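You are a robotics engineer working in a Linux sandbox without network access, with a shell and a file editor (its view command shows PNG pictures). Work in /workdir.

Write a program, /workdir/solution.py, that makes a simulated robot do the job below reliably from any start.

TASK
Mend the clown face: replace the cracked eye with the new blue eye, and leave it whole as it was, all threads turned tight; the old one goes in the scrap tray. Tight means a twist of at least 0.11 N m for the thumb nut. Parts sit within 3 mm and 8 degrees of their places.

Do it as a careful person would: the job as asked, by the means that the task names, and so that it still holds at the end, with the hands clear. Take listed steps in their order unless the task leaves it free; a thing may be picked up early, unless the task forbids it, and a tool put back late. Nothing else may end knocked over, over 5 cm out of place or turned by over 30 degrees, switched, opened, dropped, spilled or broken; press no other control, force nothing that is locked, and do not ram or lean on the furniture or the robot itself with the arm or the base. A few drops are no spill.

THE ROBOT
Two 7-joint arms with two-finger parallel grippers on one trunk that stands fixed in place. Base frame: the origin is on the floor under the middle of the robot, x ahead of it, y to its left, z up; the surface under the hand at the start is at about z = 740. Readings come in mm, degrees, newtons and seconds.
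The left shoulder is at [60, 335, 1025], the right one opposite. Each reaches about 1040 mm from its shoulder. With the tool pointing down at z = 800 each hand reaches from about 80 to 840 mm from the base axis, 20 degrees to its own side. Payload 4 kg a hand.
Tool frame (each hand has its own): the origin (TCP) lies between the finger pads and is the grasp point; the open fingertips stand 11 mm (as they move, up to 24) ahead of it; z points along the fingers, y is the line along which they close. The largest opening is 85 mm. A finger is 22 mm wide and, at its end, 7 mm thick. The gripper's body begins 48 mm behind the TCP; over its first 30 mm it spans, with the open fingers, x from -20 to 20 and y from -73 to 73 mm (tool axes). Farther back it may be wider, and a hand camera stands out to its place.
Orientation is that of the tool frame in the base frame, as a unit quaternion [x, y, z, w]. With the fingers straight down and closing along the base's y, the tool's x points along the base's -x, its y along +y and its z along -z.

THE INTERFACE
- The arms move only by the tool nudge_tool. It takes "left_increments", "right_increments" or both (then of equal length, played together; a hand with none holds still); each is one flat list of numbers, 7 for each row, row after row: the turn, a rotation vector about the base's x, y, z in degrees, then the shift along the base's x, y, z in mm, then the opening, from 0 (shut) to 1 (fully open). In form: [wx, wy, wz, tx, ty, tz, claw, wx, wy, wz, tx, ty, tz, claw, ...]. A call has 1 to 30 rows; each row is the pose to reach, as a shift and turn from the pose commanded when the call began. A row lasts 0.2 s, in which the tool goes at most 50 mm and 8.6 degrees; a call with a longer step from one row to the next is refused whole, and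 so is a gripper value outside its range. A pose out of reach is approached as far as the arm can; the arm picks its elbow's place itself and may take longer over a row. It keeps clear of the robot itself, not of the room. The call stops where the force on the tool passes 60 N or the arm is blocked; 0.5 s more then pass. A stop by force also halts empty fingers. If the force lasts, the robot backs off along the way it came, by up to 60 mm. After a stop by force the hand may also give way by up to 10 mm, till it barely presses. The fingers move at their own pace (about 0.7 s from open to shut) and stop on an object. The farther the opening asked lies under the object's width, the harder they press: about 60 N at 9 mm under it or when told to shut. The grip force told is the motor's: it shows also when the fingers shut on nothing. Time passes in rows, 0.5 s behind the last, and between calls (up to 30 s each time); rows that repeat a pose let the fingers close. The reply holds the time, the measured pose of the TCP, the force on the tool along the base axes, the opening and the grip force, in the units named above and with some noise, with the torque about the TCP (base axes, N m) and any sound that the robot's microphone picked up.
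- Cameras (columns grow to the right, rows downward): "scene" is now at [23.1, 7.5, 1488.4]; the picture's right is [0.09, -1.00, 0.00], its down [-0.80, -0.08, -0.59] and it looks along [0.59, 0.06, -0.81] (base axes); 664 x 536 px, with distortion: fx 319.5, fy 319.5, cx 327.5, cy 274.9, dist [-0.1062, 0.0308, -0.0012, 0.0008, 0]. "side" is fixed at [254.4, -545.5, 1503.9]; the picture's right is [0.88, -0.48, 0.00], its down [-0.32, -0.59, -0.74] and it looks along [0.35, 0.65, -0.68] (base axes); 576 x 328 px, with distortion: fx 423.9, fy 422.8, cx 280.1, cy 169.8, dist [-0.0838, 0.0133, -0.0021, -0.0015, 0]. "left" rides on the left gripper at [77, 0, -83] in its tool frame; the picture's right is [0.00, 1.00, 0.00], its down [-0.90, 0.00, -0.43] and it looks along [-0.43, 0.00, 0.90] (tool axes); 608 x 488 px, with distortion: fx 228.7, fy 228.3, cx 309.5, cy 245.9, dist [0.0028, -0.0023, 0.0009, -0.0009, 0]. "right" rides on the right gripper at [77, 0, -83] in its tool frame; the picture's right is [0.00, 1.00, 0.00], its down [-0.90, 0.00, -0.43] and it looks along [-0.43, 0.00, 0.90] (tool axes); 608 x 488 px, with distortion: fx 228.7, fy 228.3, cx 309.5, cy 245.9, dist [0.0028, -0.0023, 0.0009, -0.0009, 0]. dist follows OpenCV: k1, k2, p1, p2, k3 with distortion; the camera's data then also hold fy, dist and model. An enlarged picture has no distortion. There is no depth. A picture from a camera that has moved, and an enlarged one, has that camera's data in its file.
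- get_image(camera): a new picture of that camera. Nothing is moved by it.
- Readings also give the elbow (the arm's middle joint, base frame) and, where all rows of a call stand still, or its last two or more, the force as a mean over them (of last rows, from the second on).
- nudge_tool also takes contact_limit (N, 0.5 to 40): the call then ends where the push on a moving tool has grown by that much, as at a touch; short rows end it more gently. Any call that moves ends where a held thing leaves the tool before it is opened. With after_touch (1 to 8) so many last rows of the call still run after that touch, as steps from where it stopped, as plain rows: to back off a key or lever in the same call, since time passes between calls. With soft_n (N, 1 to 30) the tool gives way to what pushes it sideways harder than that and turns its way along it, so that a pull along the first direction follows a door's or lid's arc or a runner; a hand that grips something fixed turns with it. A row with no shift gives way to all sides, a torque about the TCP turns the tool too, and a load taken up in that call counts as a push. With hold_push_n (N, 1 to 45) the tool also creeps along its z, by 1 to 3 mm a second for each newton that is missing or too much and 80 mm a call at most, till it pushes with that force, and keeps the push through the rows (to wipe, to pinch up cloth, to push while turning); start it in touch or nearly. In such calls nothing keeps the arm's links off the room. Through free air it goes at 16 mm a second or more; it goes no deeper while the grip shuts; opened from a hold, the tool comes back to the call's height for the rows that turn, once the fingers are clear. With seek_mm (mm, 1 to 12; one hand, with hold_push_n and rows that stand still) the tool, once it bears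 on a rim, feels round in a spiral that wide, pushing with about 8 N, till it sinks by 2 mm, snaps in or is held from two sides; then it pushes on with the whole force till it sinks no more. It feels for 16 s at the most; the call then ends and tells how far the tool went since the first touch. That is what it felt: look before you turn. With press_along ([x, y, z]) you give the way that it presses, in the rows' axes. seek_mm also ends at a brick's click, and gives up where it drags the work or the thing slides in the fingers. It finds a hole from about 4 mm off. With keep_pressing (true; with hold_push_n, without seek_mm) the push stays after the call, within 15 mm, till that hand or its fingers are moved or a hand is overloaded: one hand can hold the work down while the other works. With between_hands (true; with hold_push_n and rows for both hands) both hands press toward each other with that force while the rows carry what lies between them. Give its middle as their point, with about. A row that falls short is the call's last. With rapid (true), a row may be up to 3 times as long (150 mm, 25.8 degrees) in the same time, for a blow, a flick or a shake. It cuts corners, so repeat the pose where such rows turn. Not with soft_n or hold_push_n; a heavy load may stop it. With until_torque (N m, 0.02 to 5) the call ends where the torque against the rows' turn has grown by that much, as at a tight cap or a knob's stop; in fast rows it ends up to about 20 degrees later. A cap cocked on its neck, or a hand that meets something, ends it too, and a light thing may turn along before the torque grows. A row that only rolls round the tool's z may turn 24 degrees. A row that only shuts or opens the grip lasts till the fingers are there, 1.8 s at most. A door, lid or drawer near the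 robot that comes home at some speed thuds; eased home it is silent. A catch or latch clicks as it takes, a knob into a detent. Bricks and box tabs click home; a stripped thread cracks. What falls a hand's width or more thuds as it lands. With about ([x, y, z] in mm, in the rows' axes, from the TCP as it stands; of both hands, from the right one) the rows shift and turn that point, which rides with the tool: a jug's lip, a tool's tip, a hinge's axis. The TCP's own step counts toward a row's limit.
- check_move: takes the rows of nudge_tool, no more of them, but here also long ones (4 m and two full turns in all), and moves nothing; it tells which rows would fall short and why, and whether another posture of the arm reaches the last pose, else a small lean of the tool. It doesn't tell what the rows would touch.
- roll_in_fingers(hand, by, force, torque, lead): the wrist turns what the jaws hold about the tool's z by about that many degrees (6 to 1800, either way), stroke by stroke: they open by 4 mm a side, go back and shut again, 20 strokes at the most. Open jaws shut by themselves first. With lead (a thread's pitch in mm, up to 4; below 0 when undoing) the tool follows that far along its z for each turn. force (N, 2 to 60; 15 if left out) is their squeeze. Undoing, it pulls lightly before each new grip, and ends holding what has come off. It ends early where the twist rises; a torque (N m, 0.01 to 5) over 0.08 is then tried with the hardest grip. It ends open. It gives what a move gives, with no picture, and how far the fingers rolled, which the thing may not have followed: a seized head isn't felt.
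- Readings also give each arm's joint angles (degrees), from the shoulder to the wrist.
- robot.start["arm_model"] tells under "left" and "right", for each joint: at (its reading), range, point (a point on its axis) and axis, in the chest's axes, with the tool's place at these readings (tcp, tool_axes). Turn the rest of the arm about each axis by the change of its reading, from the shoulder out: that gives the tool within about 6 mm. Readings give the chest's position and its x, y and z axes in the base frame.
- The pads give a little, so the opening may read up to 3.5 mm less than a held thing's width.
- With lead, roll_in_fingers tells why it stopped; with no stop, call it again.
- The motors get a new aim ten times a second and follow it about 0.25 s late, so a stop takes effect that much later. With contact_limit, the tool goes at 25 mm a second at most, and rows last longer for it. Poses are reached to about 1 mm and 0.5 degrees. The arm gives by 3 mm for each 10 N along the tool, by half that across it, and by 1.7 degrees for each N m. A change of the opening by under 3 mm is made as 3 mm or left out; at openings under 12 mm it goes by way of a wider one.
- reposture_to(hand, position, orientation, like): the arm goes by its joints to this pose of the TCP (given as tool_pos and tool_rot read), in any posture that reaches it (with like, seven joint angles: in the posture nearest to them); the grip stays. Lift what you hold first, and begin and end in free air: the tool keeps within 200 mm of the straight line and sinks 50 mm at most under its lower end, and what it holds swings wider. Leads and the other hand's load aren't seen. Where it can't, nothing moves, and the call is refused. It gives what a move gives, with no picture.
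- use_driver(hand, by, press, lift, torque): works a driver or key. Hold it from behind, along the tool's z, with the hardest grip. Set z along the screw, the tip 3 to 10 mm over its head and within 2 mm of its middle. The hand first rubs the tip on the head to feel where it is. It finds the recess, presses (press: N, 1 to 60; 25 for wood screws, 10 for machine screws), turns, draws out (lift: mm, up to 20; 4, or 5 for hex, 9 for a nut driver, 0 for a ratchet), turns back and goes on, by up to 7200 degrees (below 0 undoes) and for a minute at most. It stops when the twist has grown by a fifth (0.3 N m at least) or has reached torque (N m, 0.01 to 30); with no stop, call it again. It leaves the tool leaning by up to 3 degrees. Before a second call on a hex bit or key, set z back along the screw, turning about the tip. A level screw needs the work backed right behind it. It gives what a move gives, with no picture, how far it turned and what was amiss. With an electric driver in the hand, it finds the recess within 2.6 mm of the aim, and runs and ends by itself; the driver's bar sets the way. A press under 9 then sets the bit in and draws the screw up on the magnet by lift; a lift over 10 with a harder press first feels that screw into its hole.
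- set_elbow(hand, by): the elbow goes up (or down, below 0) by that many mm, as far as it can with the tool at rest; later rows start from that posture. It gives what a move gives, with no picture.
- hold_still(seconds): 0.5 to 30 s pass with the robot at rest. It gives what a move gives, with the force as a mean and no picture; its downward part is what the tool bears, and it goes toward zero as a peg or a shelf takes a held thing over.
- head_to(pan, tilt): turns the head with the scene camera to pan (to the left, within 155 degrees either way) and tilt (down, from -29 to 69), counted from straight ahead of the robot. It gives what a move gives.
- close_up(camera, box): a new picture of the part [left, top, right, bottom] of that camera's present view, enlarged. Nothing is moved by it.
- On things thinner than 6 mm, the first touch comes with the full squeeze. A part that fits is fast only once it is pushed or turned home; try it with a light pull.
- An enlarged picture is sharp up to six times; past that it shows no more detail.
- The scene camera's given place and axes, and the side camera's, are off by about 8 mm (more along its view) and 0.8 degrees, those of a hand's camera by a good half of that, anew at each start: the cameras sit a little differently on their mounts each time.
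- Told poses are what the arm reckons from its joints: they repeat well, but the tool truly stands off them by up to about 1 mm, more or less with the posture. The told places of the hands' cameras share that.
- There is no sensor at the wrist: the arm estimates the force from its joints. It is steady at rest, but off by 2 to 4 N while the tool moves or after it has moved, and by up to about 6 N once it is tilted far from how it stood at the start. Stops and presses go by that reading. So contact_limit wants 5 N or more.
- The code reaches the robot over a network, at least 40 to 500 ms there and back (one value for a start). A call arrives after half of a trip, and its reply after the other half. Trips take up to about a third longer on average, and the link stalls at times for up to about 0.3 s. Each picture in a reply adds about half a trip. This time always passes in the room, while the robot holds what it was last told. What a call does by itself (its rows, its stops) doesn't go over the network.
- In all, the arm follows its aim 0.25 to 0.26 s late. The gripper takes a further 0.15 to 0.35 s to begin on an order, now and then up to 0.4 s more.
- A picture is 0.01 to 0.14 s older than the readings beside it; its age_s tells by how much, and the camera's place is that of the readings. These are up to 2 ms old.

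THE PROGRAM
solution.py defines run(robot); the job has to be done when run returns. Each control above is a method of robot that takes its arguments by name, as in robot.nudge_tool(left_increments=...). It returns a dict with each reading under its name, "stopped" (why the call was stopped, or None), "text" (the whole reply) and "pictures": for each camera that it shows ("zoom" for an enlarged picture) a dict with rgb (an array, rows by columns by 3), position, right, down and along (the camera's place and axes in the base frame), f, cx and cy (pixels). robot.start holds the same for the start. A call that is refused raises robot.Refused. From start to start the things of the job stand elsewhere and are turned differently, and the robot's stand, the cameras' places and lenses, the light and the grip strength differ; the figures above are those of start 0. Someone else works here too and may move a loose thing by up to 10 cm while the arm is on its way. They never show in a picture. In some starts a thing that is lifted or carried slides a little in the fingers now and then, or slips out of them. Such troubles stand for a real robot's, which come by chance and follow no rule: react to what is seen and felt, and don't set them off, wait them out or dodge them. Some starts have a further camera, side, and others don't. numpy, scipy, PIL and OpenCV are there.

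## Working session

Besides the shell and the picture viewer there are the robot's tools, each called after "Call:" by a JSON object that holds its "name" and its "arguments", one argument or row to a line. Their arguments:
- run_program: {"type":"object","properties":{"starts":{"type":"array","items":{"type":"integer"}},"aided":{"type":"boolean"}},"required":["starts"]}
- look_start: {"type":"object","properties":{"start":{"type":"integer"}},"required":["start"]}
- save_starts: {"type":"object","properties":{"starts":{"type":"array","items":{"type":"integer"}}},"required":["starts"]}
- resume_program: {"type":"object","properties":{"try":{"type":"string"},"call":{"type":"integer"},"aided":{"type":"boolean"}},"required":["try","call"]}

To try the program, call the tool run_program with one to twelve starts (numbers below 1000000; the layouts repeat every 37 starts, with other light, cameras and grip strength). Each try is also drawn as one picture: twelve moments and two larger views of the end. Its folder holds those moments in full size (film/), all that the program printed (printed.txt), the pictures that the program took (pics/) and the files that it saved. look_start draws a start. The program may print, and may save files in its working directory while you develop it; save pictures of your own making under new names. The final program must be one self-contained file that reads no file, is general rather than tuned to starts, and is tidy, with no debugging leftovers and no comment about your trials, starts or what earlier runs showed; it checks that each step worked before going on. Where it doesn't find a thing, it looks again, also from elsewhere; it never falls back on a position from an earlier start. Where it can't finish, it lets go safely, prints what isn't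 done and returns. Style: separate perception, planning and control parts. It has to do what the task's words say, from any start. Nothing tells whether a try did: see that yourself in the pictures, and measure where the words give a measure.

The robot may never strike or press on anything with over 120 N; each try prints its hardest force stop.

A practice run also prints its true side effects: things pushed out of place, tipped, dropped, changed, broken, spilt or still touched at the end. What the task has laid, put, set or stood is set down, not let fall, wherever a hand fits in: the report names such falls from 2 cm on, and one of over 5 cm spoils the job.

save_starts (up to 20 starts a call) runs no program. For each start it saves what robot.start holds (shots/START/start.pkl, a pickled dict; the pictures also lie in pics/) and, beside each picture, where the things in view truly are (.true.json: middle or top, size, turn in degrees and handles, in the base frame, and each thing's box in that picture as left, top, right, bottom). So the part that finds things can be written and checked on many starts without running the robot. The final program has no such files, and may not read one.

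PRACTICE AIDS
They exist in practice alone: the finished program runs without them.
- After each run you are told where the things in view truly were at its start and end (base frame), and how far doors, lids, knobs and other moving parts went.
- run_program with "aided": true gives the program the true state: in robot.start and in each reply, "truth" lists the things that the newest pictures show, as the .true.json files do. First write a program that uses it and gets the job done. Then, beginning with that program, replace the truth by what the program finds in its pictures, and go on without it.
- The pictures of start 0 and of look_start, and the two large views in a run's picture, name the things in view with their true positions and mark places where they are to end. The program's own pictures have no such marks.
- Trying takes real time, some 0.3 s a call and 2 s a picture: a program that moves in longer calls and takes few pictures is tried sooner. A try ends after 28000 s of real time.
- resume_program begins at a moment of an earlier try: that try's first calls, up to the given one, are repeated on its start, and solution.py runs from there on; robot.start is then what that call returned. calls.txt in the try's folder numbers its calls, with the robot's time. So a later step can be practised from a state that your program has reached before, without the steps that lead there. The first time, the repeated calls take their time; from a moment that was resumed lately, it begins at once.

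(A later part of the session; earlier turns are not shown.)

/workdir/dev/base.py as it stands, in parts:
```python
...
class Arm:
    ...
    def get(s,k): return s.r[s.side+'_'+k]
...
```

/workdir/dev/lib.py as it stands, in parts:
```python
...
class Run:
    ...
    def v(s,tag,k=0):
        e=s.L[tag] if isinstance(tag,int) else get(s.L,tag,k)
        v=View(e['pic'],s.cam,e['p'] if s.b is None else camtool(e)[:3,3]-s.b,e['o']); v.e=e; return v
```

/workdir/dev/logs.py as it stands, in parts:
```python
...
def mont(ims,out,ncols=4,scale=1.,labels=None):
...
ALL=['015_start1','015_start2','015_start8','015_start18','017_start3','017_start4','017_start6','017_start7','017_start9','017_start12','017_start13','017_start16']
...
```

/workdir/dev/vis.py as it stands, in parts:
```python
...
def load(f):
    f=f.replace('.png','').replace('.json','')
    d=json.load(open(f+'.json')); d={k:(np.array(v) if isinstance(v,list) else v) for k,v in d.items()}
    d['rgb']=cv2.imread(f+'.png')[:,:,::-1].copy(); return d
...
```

```bash
cd /workdir && cat src/c_core.py
```

```text
# ======================================================================================
# Perception: pictures, colours and the fitting of outlines
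# ======================================================================================

def ramp(values, low, high):
    return np.clip((values - low) / (high - low), 0, 1)


# How much a pixel looks like each material, from its redness, yellowness and brightness,
# all three as logarithms and counted from the table's wood.
MATERIALS = {
    'wood': lambda red, yellow, light: (ramp(np.hypot(red, yellow), 0.16, 0.08)
                                        * ramp(light, -1.1, -0.7)),
    'red': lambda red, yellow, light: ramp(red, 0.35, 0.85),
    'blue': lambda red, yellow, light: ramp(red, -0.25, -0.6),
    'brass': lambda red, yellow, light: ramp(yellow, 0.05, 0.45),
    'grey': lambda red, yellow, light: ramp(red + yellow, 0.05, -0.4),
    'pale': lambda red, yellow, light: ramp(red + yellow, 0, -0.26) * ramp(light, -0.9, -0.5),
    'slate': lambda red, yellow, light: ramp(red + yellow, 0, -0.3) * ramp(light, -0.1, -0.5),
    'dark': lambda red, yellow, light: ramp(light, -0.4, -1.3),
    'shade': lambda red, yellow, light: -1.5 * light,
}


def wood_colour(rgb):
    """The colour of the table's top, which fills much of any wide picture."""
    pixels = np.reshape(rgb, (-1, 3)).astype(np.float32) + 1
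    red, green, blue = np.log(pixels).T
    wooden = (abs(red - green - 0.17) < 0.15) & (abs(green - blue - 0.31) < 0.16) & (green > 4.2)
    return np.median(pixels[wooden] if wooden.any() else pixels, axis=0)


class Camera:
    """What has been learnt about a camera: its error on the mount and the colour of wood in it."""

    def __init__(self):
        self.mount = np.eye(4)
        self.wood = None


class View:
    """An undistorted picture and the place it was taken from.

    A view from the hand also knows the tool's pose and the opening, and what the hand blocks.
    """

    def __init__(self, picture, camera, tool_place=None, opening=None):
        self.rgb = np.asarray(picture['rgb'], np.float32)
        self.camera = camera
        self.focal = float(picture['f'])
        self.centre = np.array([picture['cx'], picture['cy']], float)
        axes = np.array([picture[name] for name in ('right', 'down', 'along')], float).T
        self.told = pose(picture['position'], Rotation.from_matrix(axes).as_matrix())
        self.opening, self.tool, self.blinds = opening, None, []
        if tool_place is not None:
            self.tool = pose(tool_place, (self.told @ inverse(CAMERA_IN_TOOL))[:3, :3])
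            self.told = self.tool @ CAMERA_IN_TOOL
            self.blinds = [carry(self.tool, solid) for solid in hand_in_view(opening)]
        self._colours = None
        self._materials = {}

    @property
    def frame(self):
        return self.told @ self.camera.mount

    @property
    def origin(self):
        return self.frame[:3, 3]

    def project(self, points, frame=None):
        """The pixels of points, and how many pixels a millimetre spans at each."""
        local = carry(inverse(self.frame if frame is None else frame), points)
        scale = self.focal / np.maximum(local[..., 2], 5.0)
        return self.centre + local[..., :2] * scale[..., None], scale

    def ray(self, pixels):
        flat = (np.asarray(pixels, float) - self.centre) / self.focal
        return unit(np.concatenate([flat, np.ones_like(flat[..., :1])], -1) @ self.frame[:3, :3].T)

    def at_height(self, pixels, height):
        ray = self.ray(pixels)
        return self.origin + ray * (height - self.origin[2]) / np.minimum(ray[..., 2:], -0.02)

    def holds(self, pixels, margin=0):
        size = np.array(self.rgb.shape[1::-1])
        return np.all((pixels >= margin) & (pixels <= size - 1 - margin), axis=-1)

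    def cover(self, solids, frame=None):
        """The mask of the pixels that some convex solids cover."""
        mask = np.zeros(self.rgb.shape[:2], np.uint8)
        for solid in solids:
            pixels = np.clip(self.project(solid, frame)[0], -4000, 4000)
            cv2.fillConvexPoly(mask, cv2.convexHull(np.round(pixels).astype(np.int32)), 1)
        return mask.astype(bool)

    def material(self, name):
        if self._colours is None:
            levels = np.log(cv2.GaussianBlur(self.rgb, (0, 0), 0.9) / self.camera.wood + 0.03)
            red, green, blue = np.moveaxis(levels, -1, 0)
            self._colours = red - green, green - blue, green
        if name not in self._materials:
            self._materials[name] = MATERIALS[name](*self._colours)
        return self._materials[name]


def sample(image, pixels):
    return ndimage.map_coordinates(image, [pixels[..., 1], pixels[..., 0]], order=1, mode='nearest')


def trace(outline, place, view, frame):
    """The points of an outline as a view sees it, in the part's frame, and their outward normals."""
    points = outline.points
    if outline.solid:
        pixels = view.project(carry(place, points), frame)[0]
        points = points[cv2.convexHull(pixels.astype(np.float32), returnPoints=False)[:, 0]]
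        ring = np.vstack([points, points[:1]])
        pixels, scale = view.project(carry(place, ring), frame)
        along = np.r_[0, np.cumsum(np.linalg.norm(np.diff(pixels, axis=0), axis=1))] / scale.mean()
        stations = np.arange(0, along[-1] - 0.4, 0.8)
        points = np.column_stack([np.interp(stations, along, axis) for axis in ring.T])
    pixels = view.project(carry(place, points), frame)[0]
    chords = np.roll(pixels, -1, 0) - np.roll(pixels, 1, 0)
    normals = unit(chords[:, ::-1] * [1, -1] + 1e-9)
    return points, normals * np.sign(np.sum(normals * (pixels - pixels.mean(0))))


EDGE_DOUBT = 0.8
Marks = namedtuple('Marks', 'points normals edges found')


def locate_edges(view, outline, lines, half):
    """On each line of pixels, where the outline's material ends: counted in samples from the middle.

    The material picks the edge; the steepest change of colour next to it tells its exact place.
    """
    layers = np.array([sample(layer, lines) for layer in np.moveaxis(view.rgb, -1, 0)])
    steepness = np.linalg.norm(ndimage.gaussian_filter1d(layers, half / 2.5, order=1), axis=0)
    if outline.material is None:
        level = ndimage.uniform_filter1d(np.linalg.norm(layers, axis=0), 2 * half + 1)
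        drops = np.minimum(5 * half * steepness / (level + 40), 0.6)
    else:
        kernel = np.r_[np.arange(1, half + 1), 0, -np.arange(half, 0, -1)] / (half * (half + 1) / 2)
        drops = ndimage.correlate1d(sample(view.material(outline.material), lines), kernel)
    middle, rows = lines.shape[1] // 2, np.arange(len(lines))
    places = np.arange(2 * half + 1, 2 * (middle - half))
    nearness = 1 - 0.5 * ((places - middle) / (places[-1] - middle)) ** 2
    picked = places[np.argmax(drops[:, places] * nearness, axis=1)]
    around = picked[:, None] + np.arange(-half, half + 1)
    best = around[rows, np.argmax(steepness[rows[:, None], around], axis=1)]
    before, peak, after = (steepness[rows, best + k] for k in (-1, 0, 1))
    fine = np.clip(0.5 * (after - before) / np.maximum(2 * peak - before - after, 1e-6), -1, 1)
    return best + fine - middle, drops[rows, picked]


def screened(points, origin, screens):
    """Which points have a convex solid, given by its planes, between them and the origin."""
    hidden = np.zeros(len(points), bool)
    for planes in screens:
        heights = planes[:, :3] @ origin + planes[:, 3] + 0.3
        rates = (points - origin) @ planes[:, :3].T + 1e-12
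        crossings = -heights / rates
        enter = np.where(rates < 0, crossings, 0).max(axis=1)
        hidden |= enter < np.where(rates > 0, crossings, 1).min(axis=1).clip(max=0.992)
    return hidden


def find_edges(shape, place, view, frame, blocked, screens, reach):
    """Looks across each outline of a shape, up to `reach` either way, for the edge it makes."""
    marks = [Marks(np.zeros((0, 3)), np.zeros((0, 2)), np.zeros((0, 2)), np.zeros(0, bool))]
    for outline in shape:
        facing = unit(frame[:3, 3] - carry(place, outline.points.mean(0))) @ place[:3, 2]
        if facing < outline.facing:
            continue
        points, normals = trace(outline, place, view, frame)
        pixels, scale = view.project(carry(place, points), frame)
        hidden = blocked | view.cover([carry(place, solid) for solid in outline.behind], frame)
        seen = view.holds(pixels, 2) & (sample(hidden.view(np.uint8), pixels) == 0)
        seen &= ~screened(carry(place, points), frame[:3, 3], screens)
        if not seen.any():
            continue
        points, normals, pixels, scale = points[seen], normals[seen], pixels[seen], scale.mean()
        step = max(0.5, 0.06 * scale)
        half = max(3, int(round(0.4 * scale / step)))
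        count = max(3, int(reach * scale / step)) + 2 * half + 1
        lines = pixels[:, None] + np.arange(-count, count + 1)[:, None] * step * normals[:, None]
        offsets, strengths = locate_edges(view, outline, lines, half)
        marks.append(Marks(points, normals, pixels + step * offsets[:, None] * normals,
                           strengths > 0.13))
    return Marks(*(np.concatenate(column) for column in zip(*marks)))


Fit = namedtuple('Fit', 'place score mount')


def fit(shape, guess, views, slack, reach=4.0, axes=np.eye(3), pivot=None, others=(),
        mount_slack=(0,) * 6, anchors=()):
    """Moves a shape from a guess until its outlines lie on the edges in the views.

    `slack` tells how far it is expected to shift along and turn about `axes`, and `mount_slack`
    the same for the camera on its mount; what has no slack stays as it is. `others` are solids
    that may stand in front of it, `anchors` further (view, shape, pose) triples with a known pose.
    The score is the share of the visible outline that has found its edge.
    """
    slack = np.array([*slack, *mount_slack], float)
    free = np.flatnonzero(slack)
    pivot = carry(guess, shape[0].points.mean(0) if pivot is None else pivot)
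    screens = [ConvexHull(solid).equations for solid in others]
    blocked = [view.cover(view.blinds) for view in views]
    blocked += [view.cover([]) for view, _, _ in anchors]

    def unpack(values):
        change = np.zeros(12)
        change[free] = values * slack[free]
        spin = turn(axes @ change[3:6])
        place = pose(pivot - spin @ pivot + axes @ change[:3], spin) @ guess
        sights = [(view, shape, place) for view in views] + list(anchors)
        return sights, sights[0][0].camera.mount @ pose(change[6:9], turn(change[9:]))

    def misses(values, marks):
        sights, mount = unpack(values)
        parts = []
        for (view, _, place), mark in zip(sights, marks):
            pixels, scale = view.project(carry(place, mark.points), view.told @ mount)
            parts.append(np.sum((pixels - mark.edges) * mark.normals, axis=1) / scale)
        return np.concatenate(parts)

    values = np.zeros(len(free))
    for width in [*np.geomspace(reach, 0.8, 1 + int(2 * np.log2(reach / 0.8))), 0.8]:
        sights, mount = unpack(values)
        marks = [find_edges(outlines, place, view, view.told @ mount, mask, screens, width)
                 for (view, outlines, place), mask in zip(sights, blocked)]
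        found = np.concatenate([mark.found for mark in marks])
        if found.sum() < 6:
            return Fit(sights[0][2], 0.0, mount)
        miss = misses(values, marks)
        slopes = np.array([(misses(values + 1e-3 * way, marks) - miss) / 1e-3
                           for way in np.eye(len(free))]).reshape(len(free), len(miss)).T
        for _ in range(3):
            weights = found / (1 + (miss / (0.3 * width)) ** 2) / (EDGE_DOUBT * width) ** 2
            stiffness = slopes.T @ (slopes * weights[:, None]) + np.eye(len(free))
            step = -np.linalg.solve(stiffness, slopes.T @ (weights * miss) + values)
            values, miss = values + step, miss + slopes @ step
    sights, mount = unpack(values)
    tolerance = max(0.45, 0.9 / min(view.project(place[:3, 3])[1] for view, _, place in sights))
    hits = np.sum(found & (np.abs(miss) < tolerance))
    return Fit(sights[0][2], float(hits / max(len(miss), 40)), mount)
```

```bash
cd /workdir && cat dev/lib.py dev/logs.py dev/base.py dev/collect.py
```

```text
import sys;sys.path.insert(0,'/workdir/dev')
from logs import *
import glob
for f in sorted(glob.glob('/workdir/src/[a-z]_*.py')): exec(compile(open(f).read(),f,'exec'))
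np.set_printoptions(precision=2,suppress=True,linewidth=170)
def tr(e,name,near=None):
    c=[t for t in e['truth'] if t['name']==name]
    if near is not None: c.sort(key=lambda t:np.linalg.norm(np.array(t['centre'][:2])-near[:2]))
    return c[0] if c else None
def miss(view,shape,place,others=(),reach=1.):
    m=find_edges(shape,place,view,view.frame,view.cover(view.blinds),[ConvexHull(s).equations for s in others],reach); px,sc=view.project(carry(place,m.points))
    return m,np.sum((m.edges-px)*m.normals,1)/sc
def draw(view,shape,place,others=(),gamma=1):
    im=(255*np.clip(view.rgb*(np.array([205,175,130])/view.camera.wood)/255,0,1)**gamma).astype(np.uint8).copy()
    bl=view.cover(view.blinds); im[bl]=im[bl]*.7+np.array([0,0,50])
    if shape is None: return im
    m,ms=miss(view,shape,place,others,.8); px,sc=view.project(carry(place,m.points))
    for p,d,f in zip(px,ms,m.found):
        cv2.circle(im,tuple(np.round(p*8).astype(int)),9,(0,255,0) if f and abs(d)<max(.45,.9/sc.mean()) else (255,0,255),-1,cv2.LINE_AA,3)
    return im
CAL=[f'018_start{s}' for s in (0,5,14,15,9,11)]
def camtool(e): return View(e['pic'],None).told@inverse(CAMERA_IN_TOOL)
class Run:
    def __init__(s,n):
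        s.n=n; s.L=log(n); s.cam=Camera(); s.cam.mount,s.b,s.H,s.nose,s.cam.wood=pickle.load(open('/workdir/dev/cal.pkl','rb'))[n]
        s.head=upright(s.nose+[7.9,0,-42.3]); s.table=s.head[2,3]-52.3
    def v(s,tag,k=0):
        e=s.L[tag] if isinstance(tag,int) else get(s.L,tag,k)
        v=View(e['pic'],s.cam,e['p'] if s.b is None else camtool(e)[:3,3]-s.b,e['o']); v.e=e; return v
import pickle,numpy as np,cv2,sys
def log(n):
    import glob
    return pickle.load(open(glob.glob(f'/workdir/runs/{n}/log.pkl')[0],'rb'))
def mont(ims,out,ncols=4,scale=1.,labels=None):
    h=int(max(i.shape[0] for i in ims)*scale);w=int(max(i.shape[1] for i in ims)*scale)
    n=len(ims);nr=(n+ncols-1)//ncols
    M=np.zeros((nr*h,ncols*w,3),np.uint8)
    for k,i in enumerate(ims):
        if i.ndim==2: i=np.dstack([i]*3)
        if i.dtype!=np.uint8: i=np.clip(i,0,255).astype(np.uint8)
        i=cv2.resize(i,None,fx=scale,fy=scale,interpolation=cv2.INTER_AREA if scale<1 else cv2.INTER_LINEAR)[:h,:w].copy()
        if labels: cv2.putText(i,str(labels[k]),(4,14),0,.45,(0,0,0),3);cv2.putText(i,str(labels[k]),(4,14),0,.45,(255,255,0),1)
        M[k//ncols*h:k//ncols*h+i.shape[0],k%ncols*w:k%ncols*w+i.shape[1]]=i
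    cv2.imwrite(out,M[:,:,::-1])
ALL=['015_start1','015_start2','015_start8','015_start18','017_start3','017_start4','017_start6','017_start7','017_start9','017_start12','017_start13','017_start16']
def get(L,tag,k=0): return [e for e in L if e['tag']==tag][k]
import numpy as np, json, pickle
from scipy.spatial.transform import Rotation as Rot
DOWN=np.diag([-1.,1.,-1.])
def down(yaw=0.,pitch=0.,roll=0.):
    return Rot.from_euler('z',yaw,degrees=True).as_matrix()@Rot.from_euler('y',pitch,degrees=True).as_matrix()@Rot.from_euler('x',roll,degrees=True).as_matrix()@DOWN
class Arm:
    def __init__(s,robot,side,p=None,R=None,mm=None):
        s.robot=robot;s.side=side;s.r=robot.start;s.mm=min(85,s.r[side+'_opening']) if mm is None else mm
        s.cp=s.pos if p is None else np.array(p,float); s.cR=s.R if R is None else R
    def get(s,k): return s.r[s.side+'_'+k]
    @property
    def pos(s): return np.array(s.get('tool_pos'))
    @property
    def R(s): return Rot.from_quat(s.get('tool_rot')).as_matrix()
    def show(s,tag=''):
        e=Rot.from_matrix(s.R@DOWN).as_euler('xyz',degrees=True).round(1)
        print(f"[{s.r['time']:.0f}] {tag} p={s.pos} err={(s.pos-s.cp).round(1)} e={e} F={s.get('ft_force')} Tz={s.get('ft_torque')[2]} o={s.get('opening')} g={s.get('grip_force')}")
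        for l in s.r['text'].split('\n'):
            if not l.startswith(('time','left_','right_','chest','head pan')) and 'joints allow' not in l: print('     >',l[:200])
    def play(s,poses,tag='',quiet=False,**k):
        rows=[[*Rot.from_matrix(R@s.cR.T).as_rotvec(degrees=True),*(p-s.cp),mm/85.] for p,R,mm in poses]
        s.r=s.robot.nudge_tool(**{s.side+'_increments':[float(v) for r in rows for v in r]},**k)
        p,R,mm=poses[-1]
        if s.r['stopped']:
            d=p-s.cp; L=np.linalg.norm(d)
            p=s.cp+d/L*((s.pos-s.cp)@d/L) if L>1 else s.cp
            w=Rot.from_matrix(R@s.cR.T).as_rotvec(); L=np.linalg.norm(w)
            R=Rot.from_rotvec(w/L*(Rot.from_matrix(s.R@s.cR.T).as_rotvec()@w/L)).as_matrix()@s.cR if L>.01 else s.cR
        s.cp,s.cR,s.mm=p,R,mm
        if not quiet: s.show(tag)
        return s.r
    def move(s,p=None,R=None,mm=None,step=40.,hold=0,turn=8.,**k):
        mm=s.mm if mm is None else mm
        d=np.zeros(3) if p is None else np.array(p,float)-s.cp
        w=np.zeros(3) if R is None else Rot.from_matrix(R@s.cR.T).as_rotvec(degrees=True)
        n=int(max(1,np.ceil(np.linalg.norm(d)/step),np.ceil(np.linalg.norm(w)/turn)))
        return s.play([(s.cp+d*i/n,Rot.from_rotvec(w*i/n,degrees=True).as_matrix()@s.cR,mm) for i in list(range(1,n+1))+[n]*hold],**k)
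    def by(s,d,**k): return s.move(s.cp+np.array(d,float),**k)
    def grip(s,mm,tag='grip',**k): return s.move(mm=mm,tag=tag,**k)
    def call(s,name,**k):
        s.r=getattr(s.robot,name)(**k); s.show(name); s.cp,s.cR=s.pos,s.R; return s.r
    def pic(s,cam=None):
        r=s.robot.get_image(camera=cam or s.side); s.truth=r.get('truth'); return r['pictures'][cam or s.side]
    def zoom(s,P,half,cam=None):
        R=s.R; c=dict(position=s.pos+R@[77,0,-83],right=R@[0,1,0],down=R@[-.902,0,-.431],along=R@[-.431,0,.902],cx=309.5,cy=245.9,f=228.7);H,W=488,608
        if cam=='scene': c=dict(position=np.array([23.1,7.5,1488.4]),right=np.array([.0945,-.9955,0]),down=np.array([-.8041,-.0763,-.5896]),along=np.array([.587,.0557,-.8077]),cx=327.5,cy=274.9,f=319.5);H,W=536,664
        d=np.array(P)-c['position']; z=d@c['along']; u=c['cx']+c['f']*(d@c['right'])/z; v=c['cy']+c['f']*(d@c['down'])/z
        h=c['f']*half/z; w=h*W/H
        box=[int(max(0,u-w)),int(max(0,v-h)),int(min(W,u+w)),int(min(H,v+h))]
        r=s.robot.close_up(camera=cam or s.side,box=box); s.truth=r.get('truth'); return r['pictures']['zoom']
    def tell(s,*names):
        for t in s.truth or []:
            if t['name'] in names: print('      T',t['name'],t['centre'],t['yaw'],t['tilt'],t['foot_top_z'])
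SH={'left':np.array([60,335,1025.]),'right':np.array([60,-335,1025.])}
def ori(yaw,pitch=0): return down(yaw,-pitch)
def dist(side,p,R): return np.linalg.norm(np.array(p)-309.5*R[:,2]-SH[side])
def run(robot):
    L=Arm(robot,'left');Rr=Arm(robot,'right')
    L.move([380,400,1080],down(),quiet=True); Rr.r=L.r; Rr.move([380,-400,1080],down(),quiet=True); L.r=Rr.r
    robot.head_to(pan=0,tilt=50)
    r=robot.get_image(camera='scene'); log=[]
    def rec(tag,a,pic,truth): log.append(dict(tag=tag,pic=pic,truth=truth,side=a.side,p=a.pos,R=a.R,o=a.get('opening'),t=a.r['time']))
    rec('scene',L,r['pictures']['scene'],r['truth'])
    H=np.array([t for t in r['truth'] if t['name']=='face plate'][0]['centre'],float);H[2]=0
    side='left' if H[1]>0 else 'right'; a=L if side=='left' else Rr; sg=1 if side=='left' else -1
    known={}
    def upd(tr):
        for t in tr:
            n=t['name']
            if n=='blue eye' and np.hypot(t['centre'][0]-H[0]-9,t['centre'][1]-H[1]-18)<3: n='good eye'
            if 'centre' in t: known[n]=t
    upd(r['truth'])
    def wide(tag,cam=None):
        p=a.pic(cam); upd(a.truth); rec(tag,a,p,a.truth)
    def zoom(tag,P,half):
        p=a.zoom(P,half); upd(a.truth); rec(tag,a,p,a.truth)
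    def lean(p,yaw,pitch=0):
        while dist(side,p,ori(yaw,pitch))>722 and pitch<30: pitch+=1
        return pitch
    def go(p,yaw=0,pitch=0,mm=None,**k):
        k.setdefault('quiet',True); a.move(p,ori(yaw,pitch),mm=mm,**k)
        if 'out of reach' in a.r['text'] or (a.r['stopped'] and 'contact_limit' not in k): a.show('!!'); a.cp,a.cR=a.pos,a.R
        elif a.r.get('heard'): a.show('heard')
    def goz(z,**k):
        k.setdefault('quiet',True); a.move([*a.cp[:2],z],**k)
        if 'out of reach' in a.r['text'] or (a.r['stopped'] and 'contact_limit' not in k): a.show('!!'); a.cp,a.cR=a.pos,a.R
        elif a.r.get('heard'): a.show('heard')
    NOSE=H+[-9.5,0,835]
    try:
        for yaw,pitch,off in [(0,0,(0,0,120)),(0,18,(0,0,60)),(-30*sg,5,(0,0,60)),(0,0,(0,0,55)),(35*sg,0,(0,0,55)),(75*sg,0,(0,0,55)),(75*sg,0,(0,0,110)),(50*sg,18,(0,0,60)),(0,0,(0,60*-sg,70))]:
            while True:
                R=ori(yaw,pitch); p=NOSE-R@off
                if dist(side,p,R)<722: break
                NO=NOSE; off=np.array(off,float)-R.T@((SH[side]-p)*[1,1,0]/70)
            go(p,yaw,pitch,mm=85)
            if off[2]>115: wide('survey')
            zoom('calib',NOSE+[5,0,-12],60)
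        print(robot.check_move(**{side+'_increments':[0,0,0,0,0,10,1,0,0,0,200,0,0,1]}).get('text'),'|',robot.check_move(**{side+'_increments':[0,0,0,0,0,10,1]}))
        def inhand(name,tag,half=30):
            zoom(tag+' '+name,a.pos+a.R@[0,0,20],half); t=known[name]
            print(f"[{a.r['time']:.0f}] {tag} {name}: rel",(a.R.T@(t['centre']-a.pos)).round(1),'yaw',t['yaw'],'tilt',t['tilt'],'o',a.get('opening'),'g',a.get('grip_force'))
            return t
        def grasp(name,off,yaw,mm,pitch=0,half=35,top=900):
            for i in range(3):
                c=np.array(known[name]['centre']); P=c+off
                pt=lean(P+[0,0,45],yaw,pitch); p=P-ori(yaw,pt)[:,2]*16
                go([*p[:2],max(a.cp[2],p[2]+55)],yaw,max(pt,lean([*p[:2],max(a.cp[2],p[2]+55)],yaw))); go(p+[0,0,55],yaw,pt,mm=85 if half>40 else mm); zoom('look '+name,c,half)
                if np.linalg.norm(known[name]['centre']-c)<2: break
                print('MOVED',name,c,known[name]['centre'])
            a.grip(mm,quiet=True); go(p,yaw,pt,step=15); a.grip(0,quiet=True); inhand(name,'gripped',half); return p,pt
        def setdown(name,xy,z,yaw,pt,mm,half=35):
            go([*xy,a.cp[2]],yaw,pt); goz(z+12); inhand(name,'carried',half); goz(z-8,contact_limit=5,step=3); a.grip(mm,quiet=True); goz(z+55); zoom('set '+name,known[name]['centre'],half)
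        def fit(name,p,yaw,pt,clear,ok=1.5,half=35):
            go(p+[0,0,clear+12],yaw,pt); t=inhand(name,'over',half)
            go(p+[0,0,clear],yaw,pt); goz(p[2]-4,contact_limit=5,step=2); print('  first try',(a.pos-p).round(1))
            if a.pos[2]>p[2]+ok:
                a.r=robot.nudge_tool(**{side+'_increments':[0]*14},hold_push_n=6,seek_mm=3,press_along=[0,0,-1]); a.cp=a.pos; a.show('seek')
                goz(p[2]-4,contact_limit=5,step=2); print('  after seek',(a.pos-p).round(1))
            inhand(name,'in',half)
        def spot(rad):
            best=None
            for dx in range(-240,-90,10):
                for dy in range(-180,130,10):
                    q=H[:2]+[dx,dy]; d=min([np.linalg.norm(q-t['centre'][:2])-max(t['size'][:2])*.65 for n,t in known.items() if n in('blue eye','scrap tray','face plate','thumb nut','eye clamp')]+[np.linalg.norm(q-H[:2])-80])
                    s=min(d-rad,45)-.1*np.hypot(dx,dy)
                    if best is None or s>best[0]: best=(s,q)
            return best[1]
        pP,ptP=grasp('face plate',[-9.5,0,17.3],0,32,half=60)
        goz(pP[2]+38,step=4); a.show('pulled'); inhand('face plate','lifted',60)
        setdown('face plate',spot(50),799,0,ptP,34,60); goz(870)
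        N=H+[-21,0,0]; A=38
        go(N+[0,0,875],mm=85,pitch=lean(N+[0,0,875],0)); zoom('inside',H+[0,0,800],50); wide('inside')
        def at(yaw,z,mm): return (N+[0,0,z]+down(yaw)@[5,0,0],down(yaw),mm)
        z=827.5; go(at(-A,850,0)[0],-A,mm=24); goz(z,step=10)
        for i in range(10):
            rows=[]
            for j in range(3):
                rows+=[at(-A,z,12 if i else 8)]+[at(-A+A*k/2,z+.05*k,12 if i else 8) for k in (1,2,3,4)]; z+=.17
                rows+=[at(A,z,24)]+[at(A-A*k/2,z,24) for k in (1,2,3,4)]
            a.play(rows,quiet=i>0 and i<9)
            if i%3==0: zoom('unscrew',N+[0,0,812],30); print(known['thumb nut']['foot_top_z'],known['thumb nut']['yaw'])
        pN=N+[0,0,833.8]; go(pN); a.grip(0,quiet=True); inhand('thumb nut','gripped'); goz(850,step=4); inhand('thumb nut','lifted')
        setdown('thumb nut',spot(15),765.5,0,0,26); goz(860)
        pC,ptC=grasp('eye clamp',[-16,0,3.5],0,26,half=45); goz(pC[2]+38,step=5); inhand('eye clamp','lifted',45)
        setdown('eye clamp',spot(45)-[15,0],764.5,0,ptC,26,45); goz(865)
        YE=60*sg
        pE,ptE=grasp('cracked eye',[0,0,7],YE,27); goz(pE[2]+42,step=10); inhand('cracked eye','lifted'); wide('tray','scene')
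        c=np.array(known['scrap tray']['centre'][:2]); pt=lean([*c,865],0)
        go([*c,865],0,pt); wide('tray'); print('tray moved',np.array(known['scrap tray']['centre'][:2])-c)
        setdown('cracked eye',np.array(known['scrap tray']['centre'][:2]),784,0,lean([*c,800],0),28,55); goz(865); wide('eye','scene')
        go(H+[-20,0,930],0,lean(H+[-20,0,930],0),mm=85); wide('eye'); zoom('socket',H+[0,0,800],50)
        p,pt=grasp('blue eye',[0,0,7],0,30); go([*p[:2],870],0,lean([*p[:2],870],0,pt)); inhand('blue eye','lifted')
        pe=H+[9,-18,811]-ori(YE,pt)[:,2]*16; go([*pe[:2],870],YE,pt); fit('blue eye',pe,YE,pt,9); a.grip(27,quiet=True); goz(870); zoom('eyes',H+[0,0,800],50)
        grasp('eye clamp',[-16,0,4],0,26,pitch=ptC,half=45); goz(860); inhand('eye clamp','lifted',45); go([*pC[:2],860],0,ptC); fit('eye clamp',pC,0,ptC,30,half=45); a.grip(26,quiet=True); goz(865); zoom('clamped',H+[0,0,800],50)
        grasp('thumb nut',[0,0,4.3],0,28); goz(855); inhand('thumb nut','lifted'); go([*pN[:2],855]); fit('thumb nut',pN,0,0,8); a.grip(24,quiet=True)
        z=832.5; go(at(A,z,0)[0],A)
        for i in range(10):
            rows=[]
            for j in range(3):
                rows+=[at(A,z,12)]+[at(A-A*k/2,z-.2*k,12) for k in (1,2,3,4)]; z=max(828,z-.17)
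                rows+=[at(-A,z,24)]+[at(-A+A*k/2,z,24) for k in (1,2,3,4)]
            a.play(rows,quiet=True)
            if i%3==0: zoom('screw',N+[0,0,812],30); print(known['thumb nut']['foot_top_z'],known['thumb nut']['yaw'])
        for i in range(3):
            a.play([at(A,z,10.5)]*2,quiet=True); t0=a.get('ft_torque')[2]
            a.play([at(A-A*k/4,z,10.5) for k in range(1,9)],quiet=True); t1=a.get('ft_torque')[2]; g=a.get('grip_force')
            a.play([at(-A,z,24)]*2,quiet=True); t2=a.get('ft_torque')[2]; zoom('tight',N+[0,0,812],30); print('twist',t0,t1,t2,'grip',g,known['thumb nut']['yaw'],a.r.get('heard'))
            a.play([at(-A+A*k/2,z,24) for k in (1,2,3,4)],quiet=True)
        goz(870)
        grasp('face plate',[-9.5,0,17.3],0,32,pitch=ptP,half=60); goz(892); inhand('face plate','lifted',60); go([*pP[:2],892],0,ptP); fit('face plate',pP,0,ptP,12,ok=2.5,half=60)
        z=a.cp[2]
        for k in range(12):
            goz(a.cp[2]-3,hold=1); print('   press',a.pos[2],a.get('ft_force'))
            if a.r.get('heard') or a.get('ft_force')[2]>48: break
        goz(z-1); a.grip(34); go(pP+[-20,0,55],0,ptP+5); zoom('end',NOSE,60)
    finally:
        pickle.dump(log,open('log.pkl','wb'))
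```

View /workdir/start0/pics/000_scene.png

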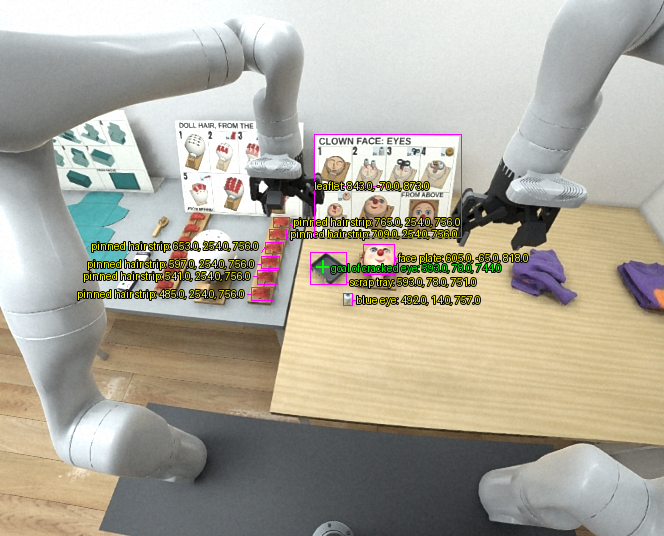

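```bash
cd /workdir && cat > /tmp/a.py <<'E'
exec(open('/workdir/dev/lib.py').read())
ims=[];lab=[]
for n in ALL[:6]:
    r=Run(n)
    for tag in ('survey','tray'):
        es=[e for e in r.L if e['tag']==tag and e['pic']['rgb'].shape[1]==608]
        e=es[0]
        ims.append(e['pic']['rgb']);lab.append(n+' '+tag+' '+str(np.round(e['p'])))
mont(ims,'m0.png',4,.75,lab)
print(r.L[1]['pic'].keys(), {k:v for k,v in r.L[1]['pic'].items() if k!='rgb'})
print(r.L[2]['pic'].keys(), {k:v for k,v in r.L[2]['pic'].items() if k!='rgb'})
print(r.L[1]['truth'])
E
python3 /tmp/a.py; ls runs; ls runs/017_start3 | head -20; python3 -c "
import pickle
s=pickle.load(open('/workdir/shots/0/start.pkl','rb'))
print({k:(v if k not in('pictures','arm_model','text') else type(v)) for k,v in s.items()}); print(s['arm_model']); print({k:{a:b for a,b in v.items() if a!='rgb'} for k,v in s['pictures'].items()})"
```

```text
dict_keys(['position', 'right', 'down', 'along', 'f', 'cx', 'cy', 'fy', 'dist', 'model', 'age_s', 'rgb']) {'position': array([ 518.6,   35.6, 1038.5]), 'right': array([-0.,  1., -0.]), 'down': array([0.9 , 0.  , 0.43]), 'along': array([ 0.43, -0.  , -0.9 ]), 'f': 228.7, 'cx': 309.5, 'cy': 245.9, 'fy': 228.3, 'dist': array([ 0., -0.,  0., -0.,  0.]), 'model': 'radial', 'age_s': 0.038}
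dict_keys(['position', 'right', 'down', 'along', 'f', 'cx', 'cy', 'age_s', 'rgb']) {'position': array([ 518.5,   35.6, 1038.5]), 'right': array([-0.,  1., -0.]), 'down': array([0.9 , 0.  , 0.43]), 'along': array([ 0.43, -0.  , -0.9 ]), 'f': 925.0, 'cx': 307.6, 'cy': 324.1, 'age_s': 0.038}
[{'name': 'blue eye', 'centre': [614.0, 53.0, 804.0], 'size': [24.0, 24.0, 35.0], 'yaw': -90.0, 'tilt': 0, 'foot_top_z': [787.0, 822.0]}, {'name': 'blue eye', 'centre': [562.0, 183.0, 757.0], 'size': [24.0, 24.0, 35.0], 'yaw': 152.0, 'tilt': 0, 'foot_top_z': [740.0, 775.0]}, {'name': 'face plate', 'centre': [605.0, 35.0, 818.0], 'size': [84.0, 94.0, 52.0], 'yaw': -90.0, 'tilt': 0, 'foot_top_z': [792.0, 844.0]}, {'name': 'cracked eye', 'centre': [614.0, 17.0, 804.0], 'size': [24.0, 24.0, 35.0], 'yaw': -90.0, 'tilt': 0, 'foot_top_z': [787.0, 822.0]}, {'name': 'mend scrap', 'top': [528.0, -114.0, 744.0], 'size': [79.0, 64.0], 'yaw': -97.0}, {'name': 'scrap tray', 'centre': [528.0, -114.0, 751.0], 'size': [85.0, 70.0, 22.0], 'yaw': -97.0, 'tilt': 0, 'foot_top_z': [740.0, 762.0]}, {'name': 'leaflet', 'centre': [830.0, -28.0, 873.0], 'size': [420.0, 193.0, 265.0], 'yaw': -106.0, 'tilt': 0, 'foot_top_z': [740.0, 1005.0]}, {'name': 'pinned hair strip', 'centre': [597.0, 354.0, 756.0], 'size': [28.0, 46.0, 21.0], 'yaw': 0.0, 'tilt': 2, 'foot_top_z': [745.0, 768.0]}, {'name': 'pinned hair strip', 'centre': [541.0, 354.0, 756.0], 'size': [28.0, 46.0, 21.0], 'yaw': 0.0, 'tilt': 2, 'foot_top_z': [745.0, 768.0]}, {'name': 'pinned hair strip', 'centre': [653.0, 354.0, 756.0], 'size': [28.0, 46.0, 21.0], 'yaw': 0.0, 'tilt': 2, 'foot_top_z': [745.0, 768.0]}, {'name': 'pinned hair strip', 'centre': [485.0, 354.0, 756.0], 'size': [28.0, 46.0, 21.0], 'yaw': 0.0, 'tilt': 2, 'foot_top_z': [745.0, 768.0]}, {'name':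 'pinned hair strip', 'centre': [709.0, 354.0, 756.0], 'size': [28.0, 46.0, 21.0], 'yaw': 0.0, 'tilt': 2, 'foot_top_z': [745.0, 768.0]}, {'name': 'purple doll t-shirt', 'centre': [633.0, -452.0, 761.0], 'corners': [[583.0, -359.0, 750.0], [561.0, -540.0, 754.0], [738.0, -528.0, 744.0], [661.0, -374.0, 767.0]], 'top_z': 802.0, 'own_corners': [[572.0, -531.0, 742.0], [622.0, -516.0, 762.0], [727.0, -531.0, 743.0], [596.0, -359.0, 741.0]], 'lies_open': 0.26, 'neck': [720.0, -481.0, 748.0]}, {'name': 'pinned hair strip', 'centre': [765.0, 354.0, 756.0], 'size': [28.0, 46.0, 21.0], 'yaw': 0.0, 'tilt': 2, 'foot_top_z': [745.0, 768.0]}]
002_start0
003_start0
004_start0
005_start0
006_start0
007_start0
008_start0
009_start0
010_start0
011_start0
012_start0
013_start0
014_start0
015_start1
015_start18
015_start2
015_start8
016_start0
017_start12
017_start13
017_start16
017_start3
017_start4
017_start6
017_start7
017_start9
018_start0
018_start11
018_start14
018_start15
018_start5
018_start9
calls.txt
film
film.png
log.pkl
out.txt
pics
printed.txt
solution.py
{'stopped': None, 'text': <class 'str'>, 'time': 0.0, 'left_tool_pos': [522.9, 148.5, 1032.9], 'left_tool_rot': [0.001, 1.0, 0.001, 0.001], 'left_ft_force': [0.0, 0.0, 0.0], 'left_ft_torque': [0.0, 0.0, 0.0], 'left_opening': 85.3, 'left_grip_force': 0.1, 'left_joint angles': [1.6, 30.5, -34.3, 73.3, 16.9, 81.1, 145.3], 'left_elbow': [270.8, 330.9, 1389.1], 'right_tool_pos': [405.8, -216.0, 1108.4], 'right_tool_rot': [-0.001, 1.0, 0.0, 0.001], 'right_ft_force': [0.1, 0.0, 0.0], 'right_ft_torque': [0.0, 0.01, 0.0], 'right_opening': 85.3, 'right_grip_force': 0.0, 'right_joint angles': [-35.8, 19.5, -74.7, 86.1, 18.9, 88.6, 141.5], 'right_elbow': [164.0, -417.0, 1423.1], 'chest position': [0.1, -0.1, 1024.8], 'chest axes': [[1.0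, 0.0004, 0.0], [-0.0004, 1.0, 0.0], [0.0, 0.0, 1.0]], 'head pan, tilt': [5.4, 53.9], 'pictures': <class 'dict'>, 'arm_model': <class 'dict'>}
{'left': {'at': [1.65, 30.52, -34.26, 73.29, 16.94, 81.08, 145.33], 'range': [[-175.0, 175.0], [-126.0, 126.0], [-175.0, 175.0], [2.0, 145.0], [-175.0, 175.0], [-117.0, 117.0], [-175.0, 175.0]], 'point': [[60.0, 330.0, -128.4], [60.2, 335.4, 0.0], [167.1, 338.7, 181.2], [270.7, 330.4, 364.3], [436.7, 207.9, 333.9], [522.6, 148.2, 317.6], [522.8, 148.2, 150.1]], 'axis': [[0.0, 0.0, -1.0], [0.0288, 0.9996, 0.0], [0.5077, -0.0146, 0.8614], [0.5085, 0.8122, -0.2859], [0.8121, -0.5628, -0.1544], [0.5699, 0.8217, 0.0021], [0.0018, 0.0013, -1.0]], 'slides': [False, False, False, False, False, False, False], 'tcp': [523.1, 148.4, 8.1], 'tool_axes': [[-1.0, 0.0013, -0.0018], [0.0013, 1.0, 0.0013], [0.0018, 0.0013, -1.0]]}, 'right': {'at': [-35.75, 19.54, -74.72, 86.12, 18.88, 88.59, 141.49], 'range': [[-175.0, 175.0], [-126.0, 126.0], [-175.0, 175.0], [2.0, 145.0], [-175.0, 175.0], [-117.0, 117.0], [-175.0, 175.0]], 'point': [[60.0, -330.0, -128.4], [56.9, -334.4, 0.0], [110.3, -380.7, 198.3], [163.6, -417.0, 398.6], [322.9, -282.4, 395.6], [405.6, -216.3, 393.1], [405.6, -216.2, 225.6]], 'axis': [[0.0, 0.0, 1.0], [0.5843, 0.8116, 0.0], [-0.2715, 0.1955, -0.9424], [-0.5838, 0.745, 0.3227], [-0.7818, -0.6231, 0.0241], [-0.6233, 0.782, -0.0008], [-0.0009, 0.0004, 1.0]], 'slides': [False, False, False, False, False, False, False], 'tcp': [405.7, -216.2, 83.6], 'tool_axes': [[-1.0, -0.0008, -0.0009], [-0.0008, 1.0, -0.0004], [0.0009, -0.0004, -1.0]]}}
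{'scene': {'position': array([  23.1,    7.5, 1488.4]), 'right': array([ 0.0945, -0.9955,  0.    ]), 'down': array([-0.8041, -0.0763, -0.5896]), 'along': array([ 0.587 ,  0.0557, -0.8077]), 'f': 319.5, 'cx': 327.5, 'cy': 274.9, 'fy': 319.5, 'dist': array([-0.1062,  0.0308, -0.0012,  0.0008,  0.    ]), 'model': 'radial', 'age_s': 0.034}, 'right': {'position': array([ 330.2, -217. , 1191.7]), 'right': array([ 1.0e-04,  1.0e+00, -2.1e-03]), 'down': array([9.025e-01, 9.000e-04, 4.307e-01]), 'along': array([ 0.4307, -0.0019, -0.9025]), 'f': 228.7, 'cx': 309.5, 'cy': 245.9, 'fy': 228.3, 'dist': array([ 0.0028, -0.0023,  0.0009, -0.0009,  0.    ]), 'model': 'radial', 'age_s': 0.044}, 'left': {'position': array([ 445.8,  148.7, 1115.6]), 'right': array([ 2.5e-03,  1.0e+00, -2.0e-04]), 'down': array([ 0.902 , -0.0022,  0.4316]), 'along': array([ 0.4316, -0.0012, -0.902 ]), 'f': 228.7, 'cx': 309.5, 'cy': 245.9, 'fy': 228.3, 'dist': array([ 0.0028, -0.0023,  0.0009, -0.0009,  0.    ]), 'model': 'radial', 'age_s': 0.046}, 'side': {'position': array([ 254.4, -545.5, 1503.9]), 'right': array([ 0.8779, -0.4789,  0.    ]), 'down': array([-0.324 , -0.5939, -0.7364]), 'along': array([ 0.3527,  0.6464, -0.6766]), 'f': 423.9, 'cx': 280.1, 'cy': 169.8, 'fy': 422.8, 'dist': array([-0.0838,  0.0133, -0.0021, -0.0015,  0.    ]), 'model': 'radial', 'age_s': 0.027}}
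```

View /workdir/m0.png

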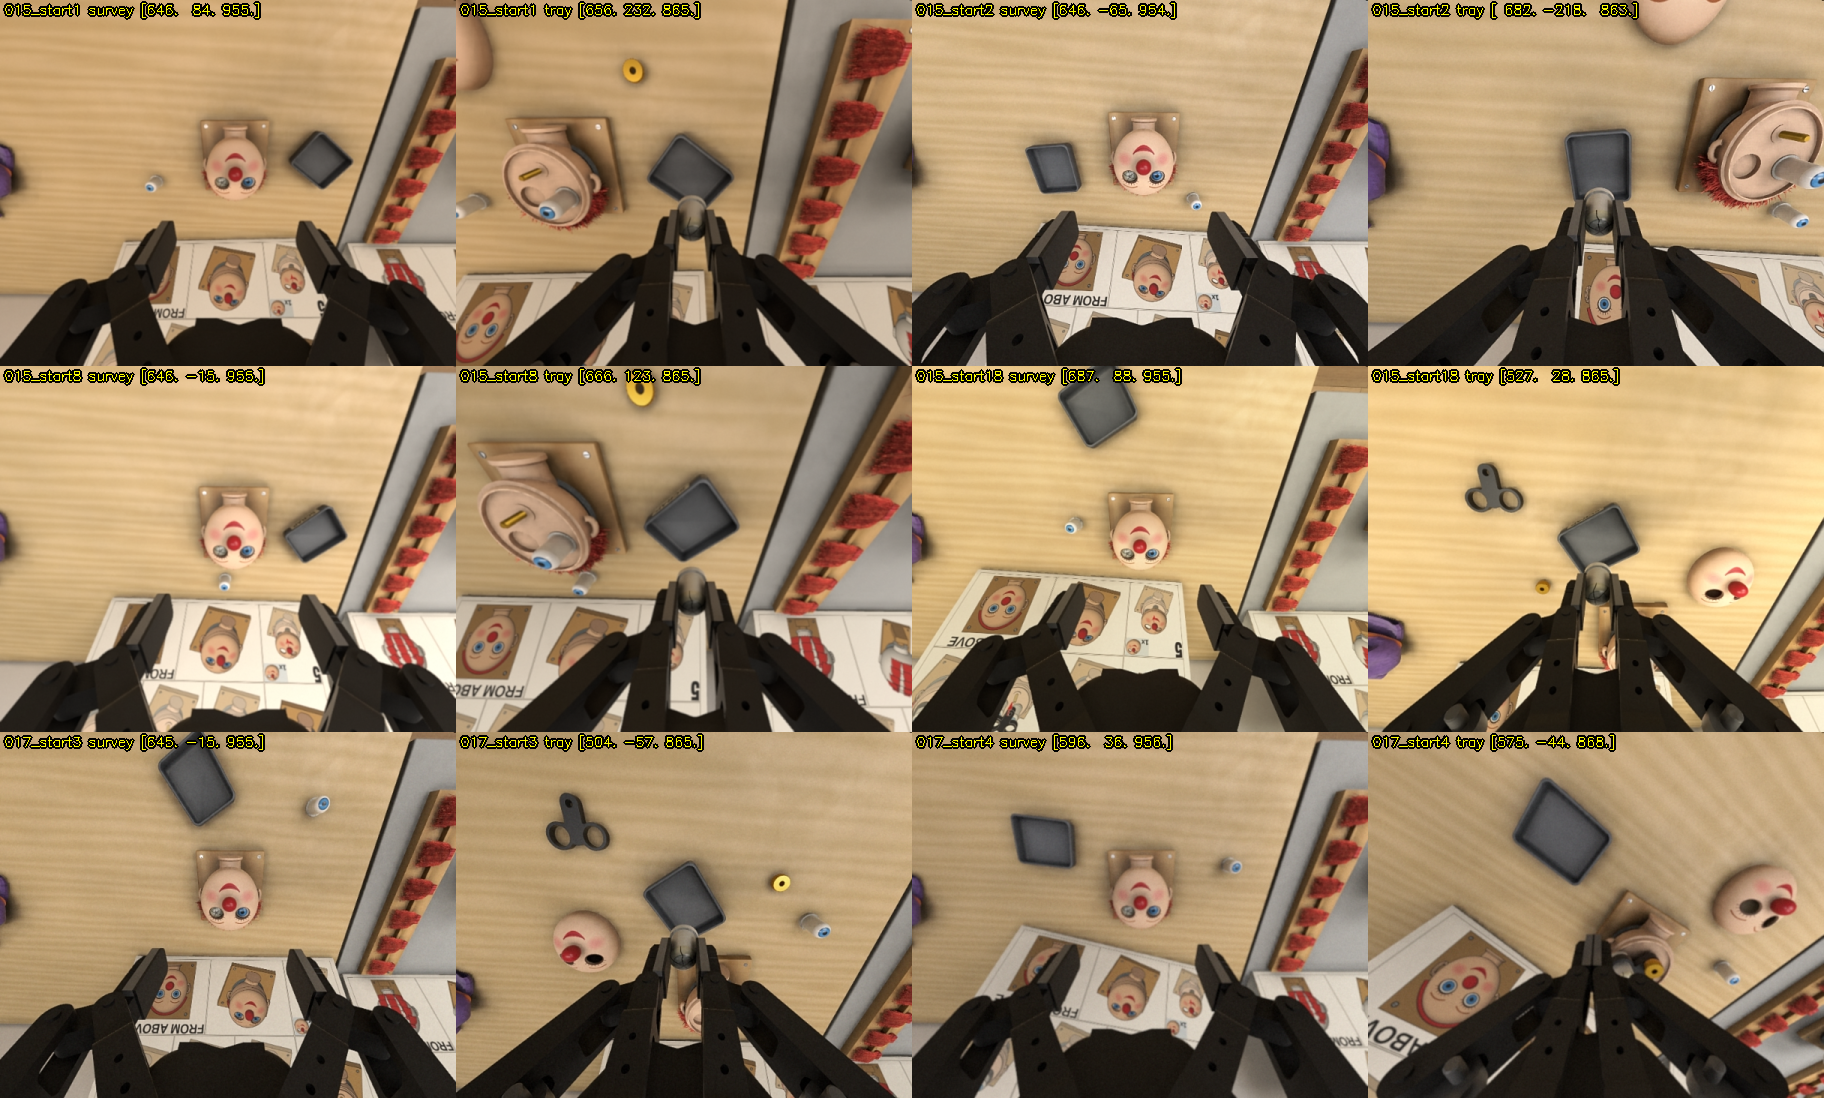

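```bash
cd /workdir && cat runs/*/printed.txt runs/*/out.txt 2>/dev/null | grep '^     >' | sed -E 's/[-0-9.]+/N/g' | sort | uniq -c | sort -rn | head -30; python3 - <<'E'
import json,glob,numpy as np
for s in range(20):
    T={}
    for f in glob.glob(f'/workdir/shots/{s}/pics/*.true.json'):
        d=json.load(open(f)); d=d if isinstance(d,list) else d.get('things',d)
        for t in d:
            if t['name'] in('face plate','scrap tray','blue eye','leaflet') and 'centre' in t:
                if t['name']=='blue eye' and t['centre'][2]>780: continue
                T[t['name']]=(t['centre'][:2],t.get('yaw'))
    print(s,*[T.get(k) for k in ('face plate','scrap tray','blue eye','leaflet')])
E
grep -h -i -A3 "side effect" runs/017_start12/* 2>/dev/null | head; tail -5 runs/017_start12/calls.txt | cut -c1-200
```

```text
     26      > heard: pop
     13      > heard: snap
     10      > stopped in row N (right hand): the force on the tool changed by as much as was asked; the commanded pose now lies on the row's line, as far along as the tool got
      9      > stops so far: N, the hardest at N N
      7      > the left tool went since the first touch: [N, N, N]
      4      > stopped in row N (left hand): the held thing left the tool; the commanded pose is now the measured one
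      3      > stopped in row N (right hand): the held thing left the tool; the commanded pose is now the measured one
      3      > stopped in row N (left hand): it sank and bears again, or is held from two sides; the commanded pose is now the measured one
      3      > right hand out of reach, approached as far as the arm can: row N (row N: joint N at its end (N is at the shoulder); short by N mm and N degrees)
      2      > the right tool went since the first touch: [N, N, N]
      2      > stopped in row N (right hand): the torque grew by the amount asked; the commanded pose is now the measured one
      2      > stopped in row N (left hand): the force on the tool passed its limit at N N (the readings are from after the stop); the commanded pose is now the measured one
      1      > strokes: N
      1      > stopped: the grip shut on nothing
      1      > stopped in row N (right hand): it sank and bears again, or is held from two sides; the commanded pose is now the measured one
      1      > fingers rolled: N
      1      > N times; it has an f, cx and cy of its own
0 ([605.0, -65.0], -90.0) ([593.0, 78.0], -128.0) ([492.0, 14.0], 76.0) ([843.0, -70.0], -84.0)
1 ([655.0, 85.0], -90.0) ([656.0, 232.0], 53.0) ([697.0, -62.0], -16.0) None
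2 ([655.0, -65.0], -90.0) ([682.0, -218.0], 5.0) ([743.0, 31.0], -15.0) None
3 ([655.0, -15.0], -90.0) ([504.0, -57.0], 33.0) ([529.0, 108.0], -92.0) None
4 ([605.0, 35.0], -90.0) ([528.0, -114.0], -97.0) ([562.0, 183.0], 152.0) None
5 ([605.0, -65.0], -90.0) ([588.0, 87.0], -121.0) ([495.0, -12.0], 64.0) ([816.0, -118.0], -89.0)
6 ([655.0, 35.0], -90.0) ([540.0, 98.0], -101.0) ([678.0, 204.0], 167.0) None
7 ([655.0, 35.0], -90.0) ([713.0, -84.0], 7.0) ([495.0, 137.0], -37.0) None
8 ([655.0, -15.0], -90.0) ([666.0, 123.0], -51.0) ([763.0, -31.0], -134.0) None
9 ([605.0, -15.0], -90.0) ([582.0, -158.0], -146.0) ([627.0, 150.0], -8.0) ([778.0, -42.0], -89.0)
10 ([655.0, -15.0], -90.0) ([484.0, -22.0], -51.0) ([724.0, 62.0], 105.0) ([895.0, -136.0], -102.0)
11 ([655.0, 35.0], -90.0) ([489.0, -28.0], -100.0) ([512.0, 83.0], -32.0) None
12 ([655.0, 85.0], -90.0) ([621.0, -55.0], -114.0) ([750.0, 124.0], -104.0) None
13 ([655.0, -115.0], -90.0) ([467.0, -76.0], 50.0) ([668.0, -14.0], -150.0) None
14 ([605.0, 85.0], -90.0) ([579.0, 246.0], 142.0) ([606.0, -18.0], -109.0) None
15 ([605.0, 35.0], -90.0) ([595.0, -158.0], -97.0) ([633.0, 118.0], 6.0) None
16 ([605.0, -65.0], -90.0) ([448.0, -94.0], -85.0) ([656.0, -184.0], 80.0) ([793.0, -141.0], -90.0)
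17 ([655.0, -15.0], -90.0) ([654.0, -190.0], -65.0) ([592.0, 114.0], 88.0) None
18 ([705.0, 85.0], -90.0) ([527.0, 29.0], -60.0) ([694.0, -32.0], 84.0) None
19 ([655.0, -65.0], -90.0) ([521.0, -110.0], 50.0) ([722.0, -173.0], -37.0) None
222 462.7 s nudge_tool
223 463.6 s nudge_tool
224 464.9 s nudge_tool
225 465.9 s nudge_tool
226 466.1 s close_up
```

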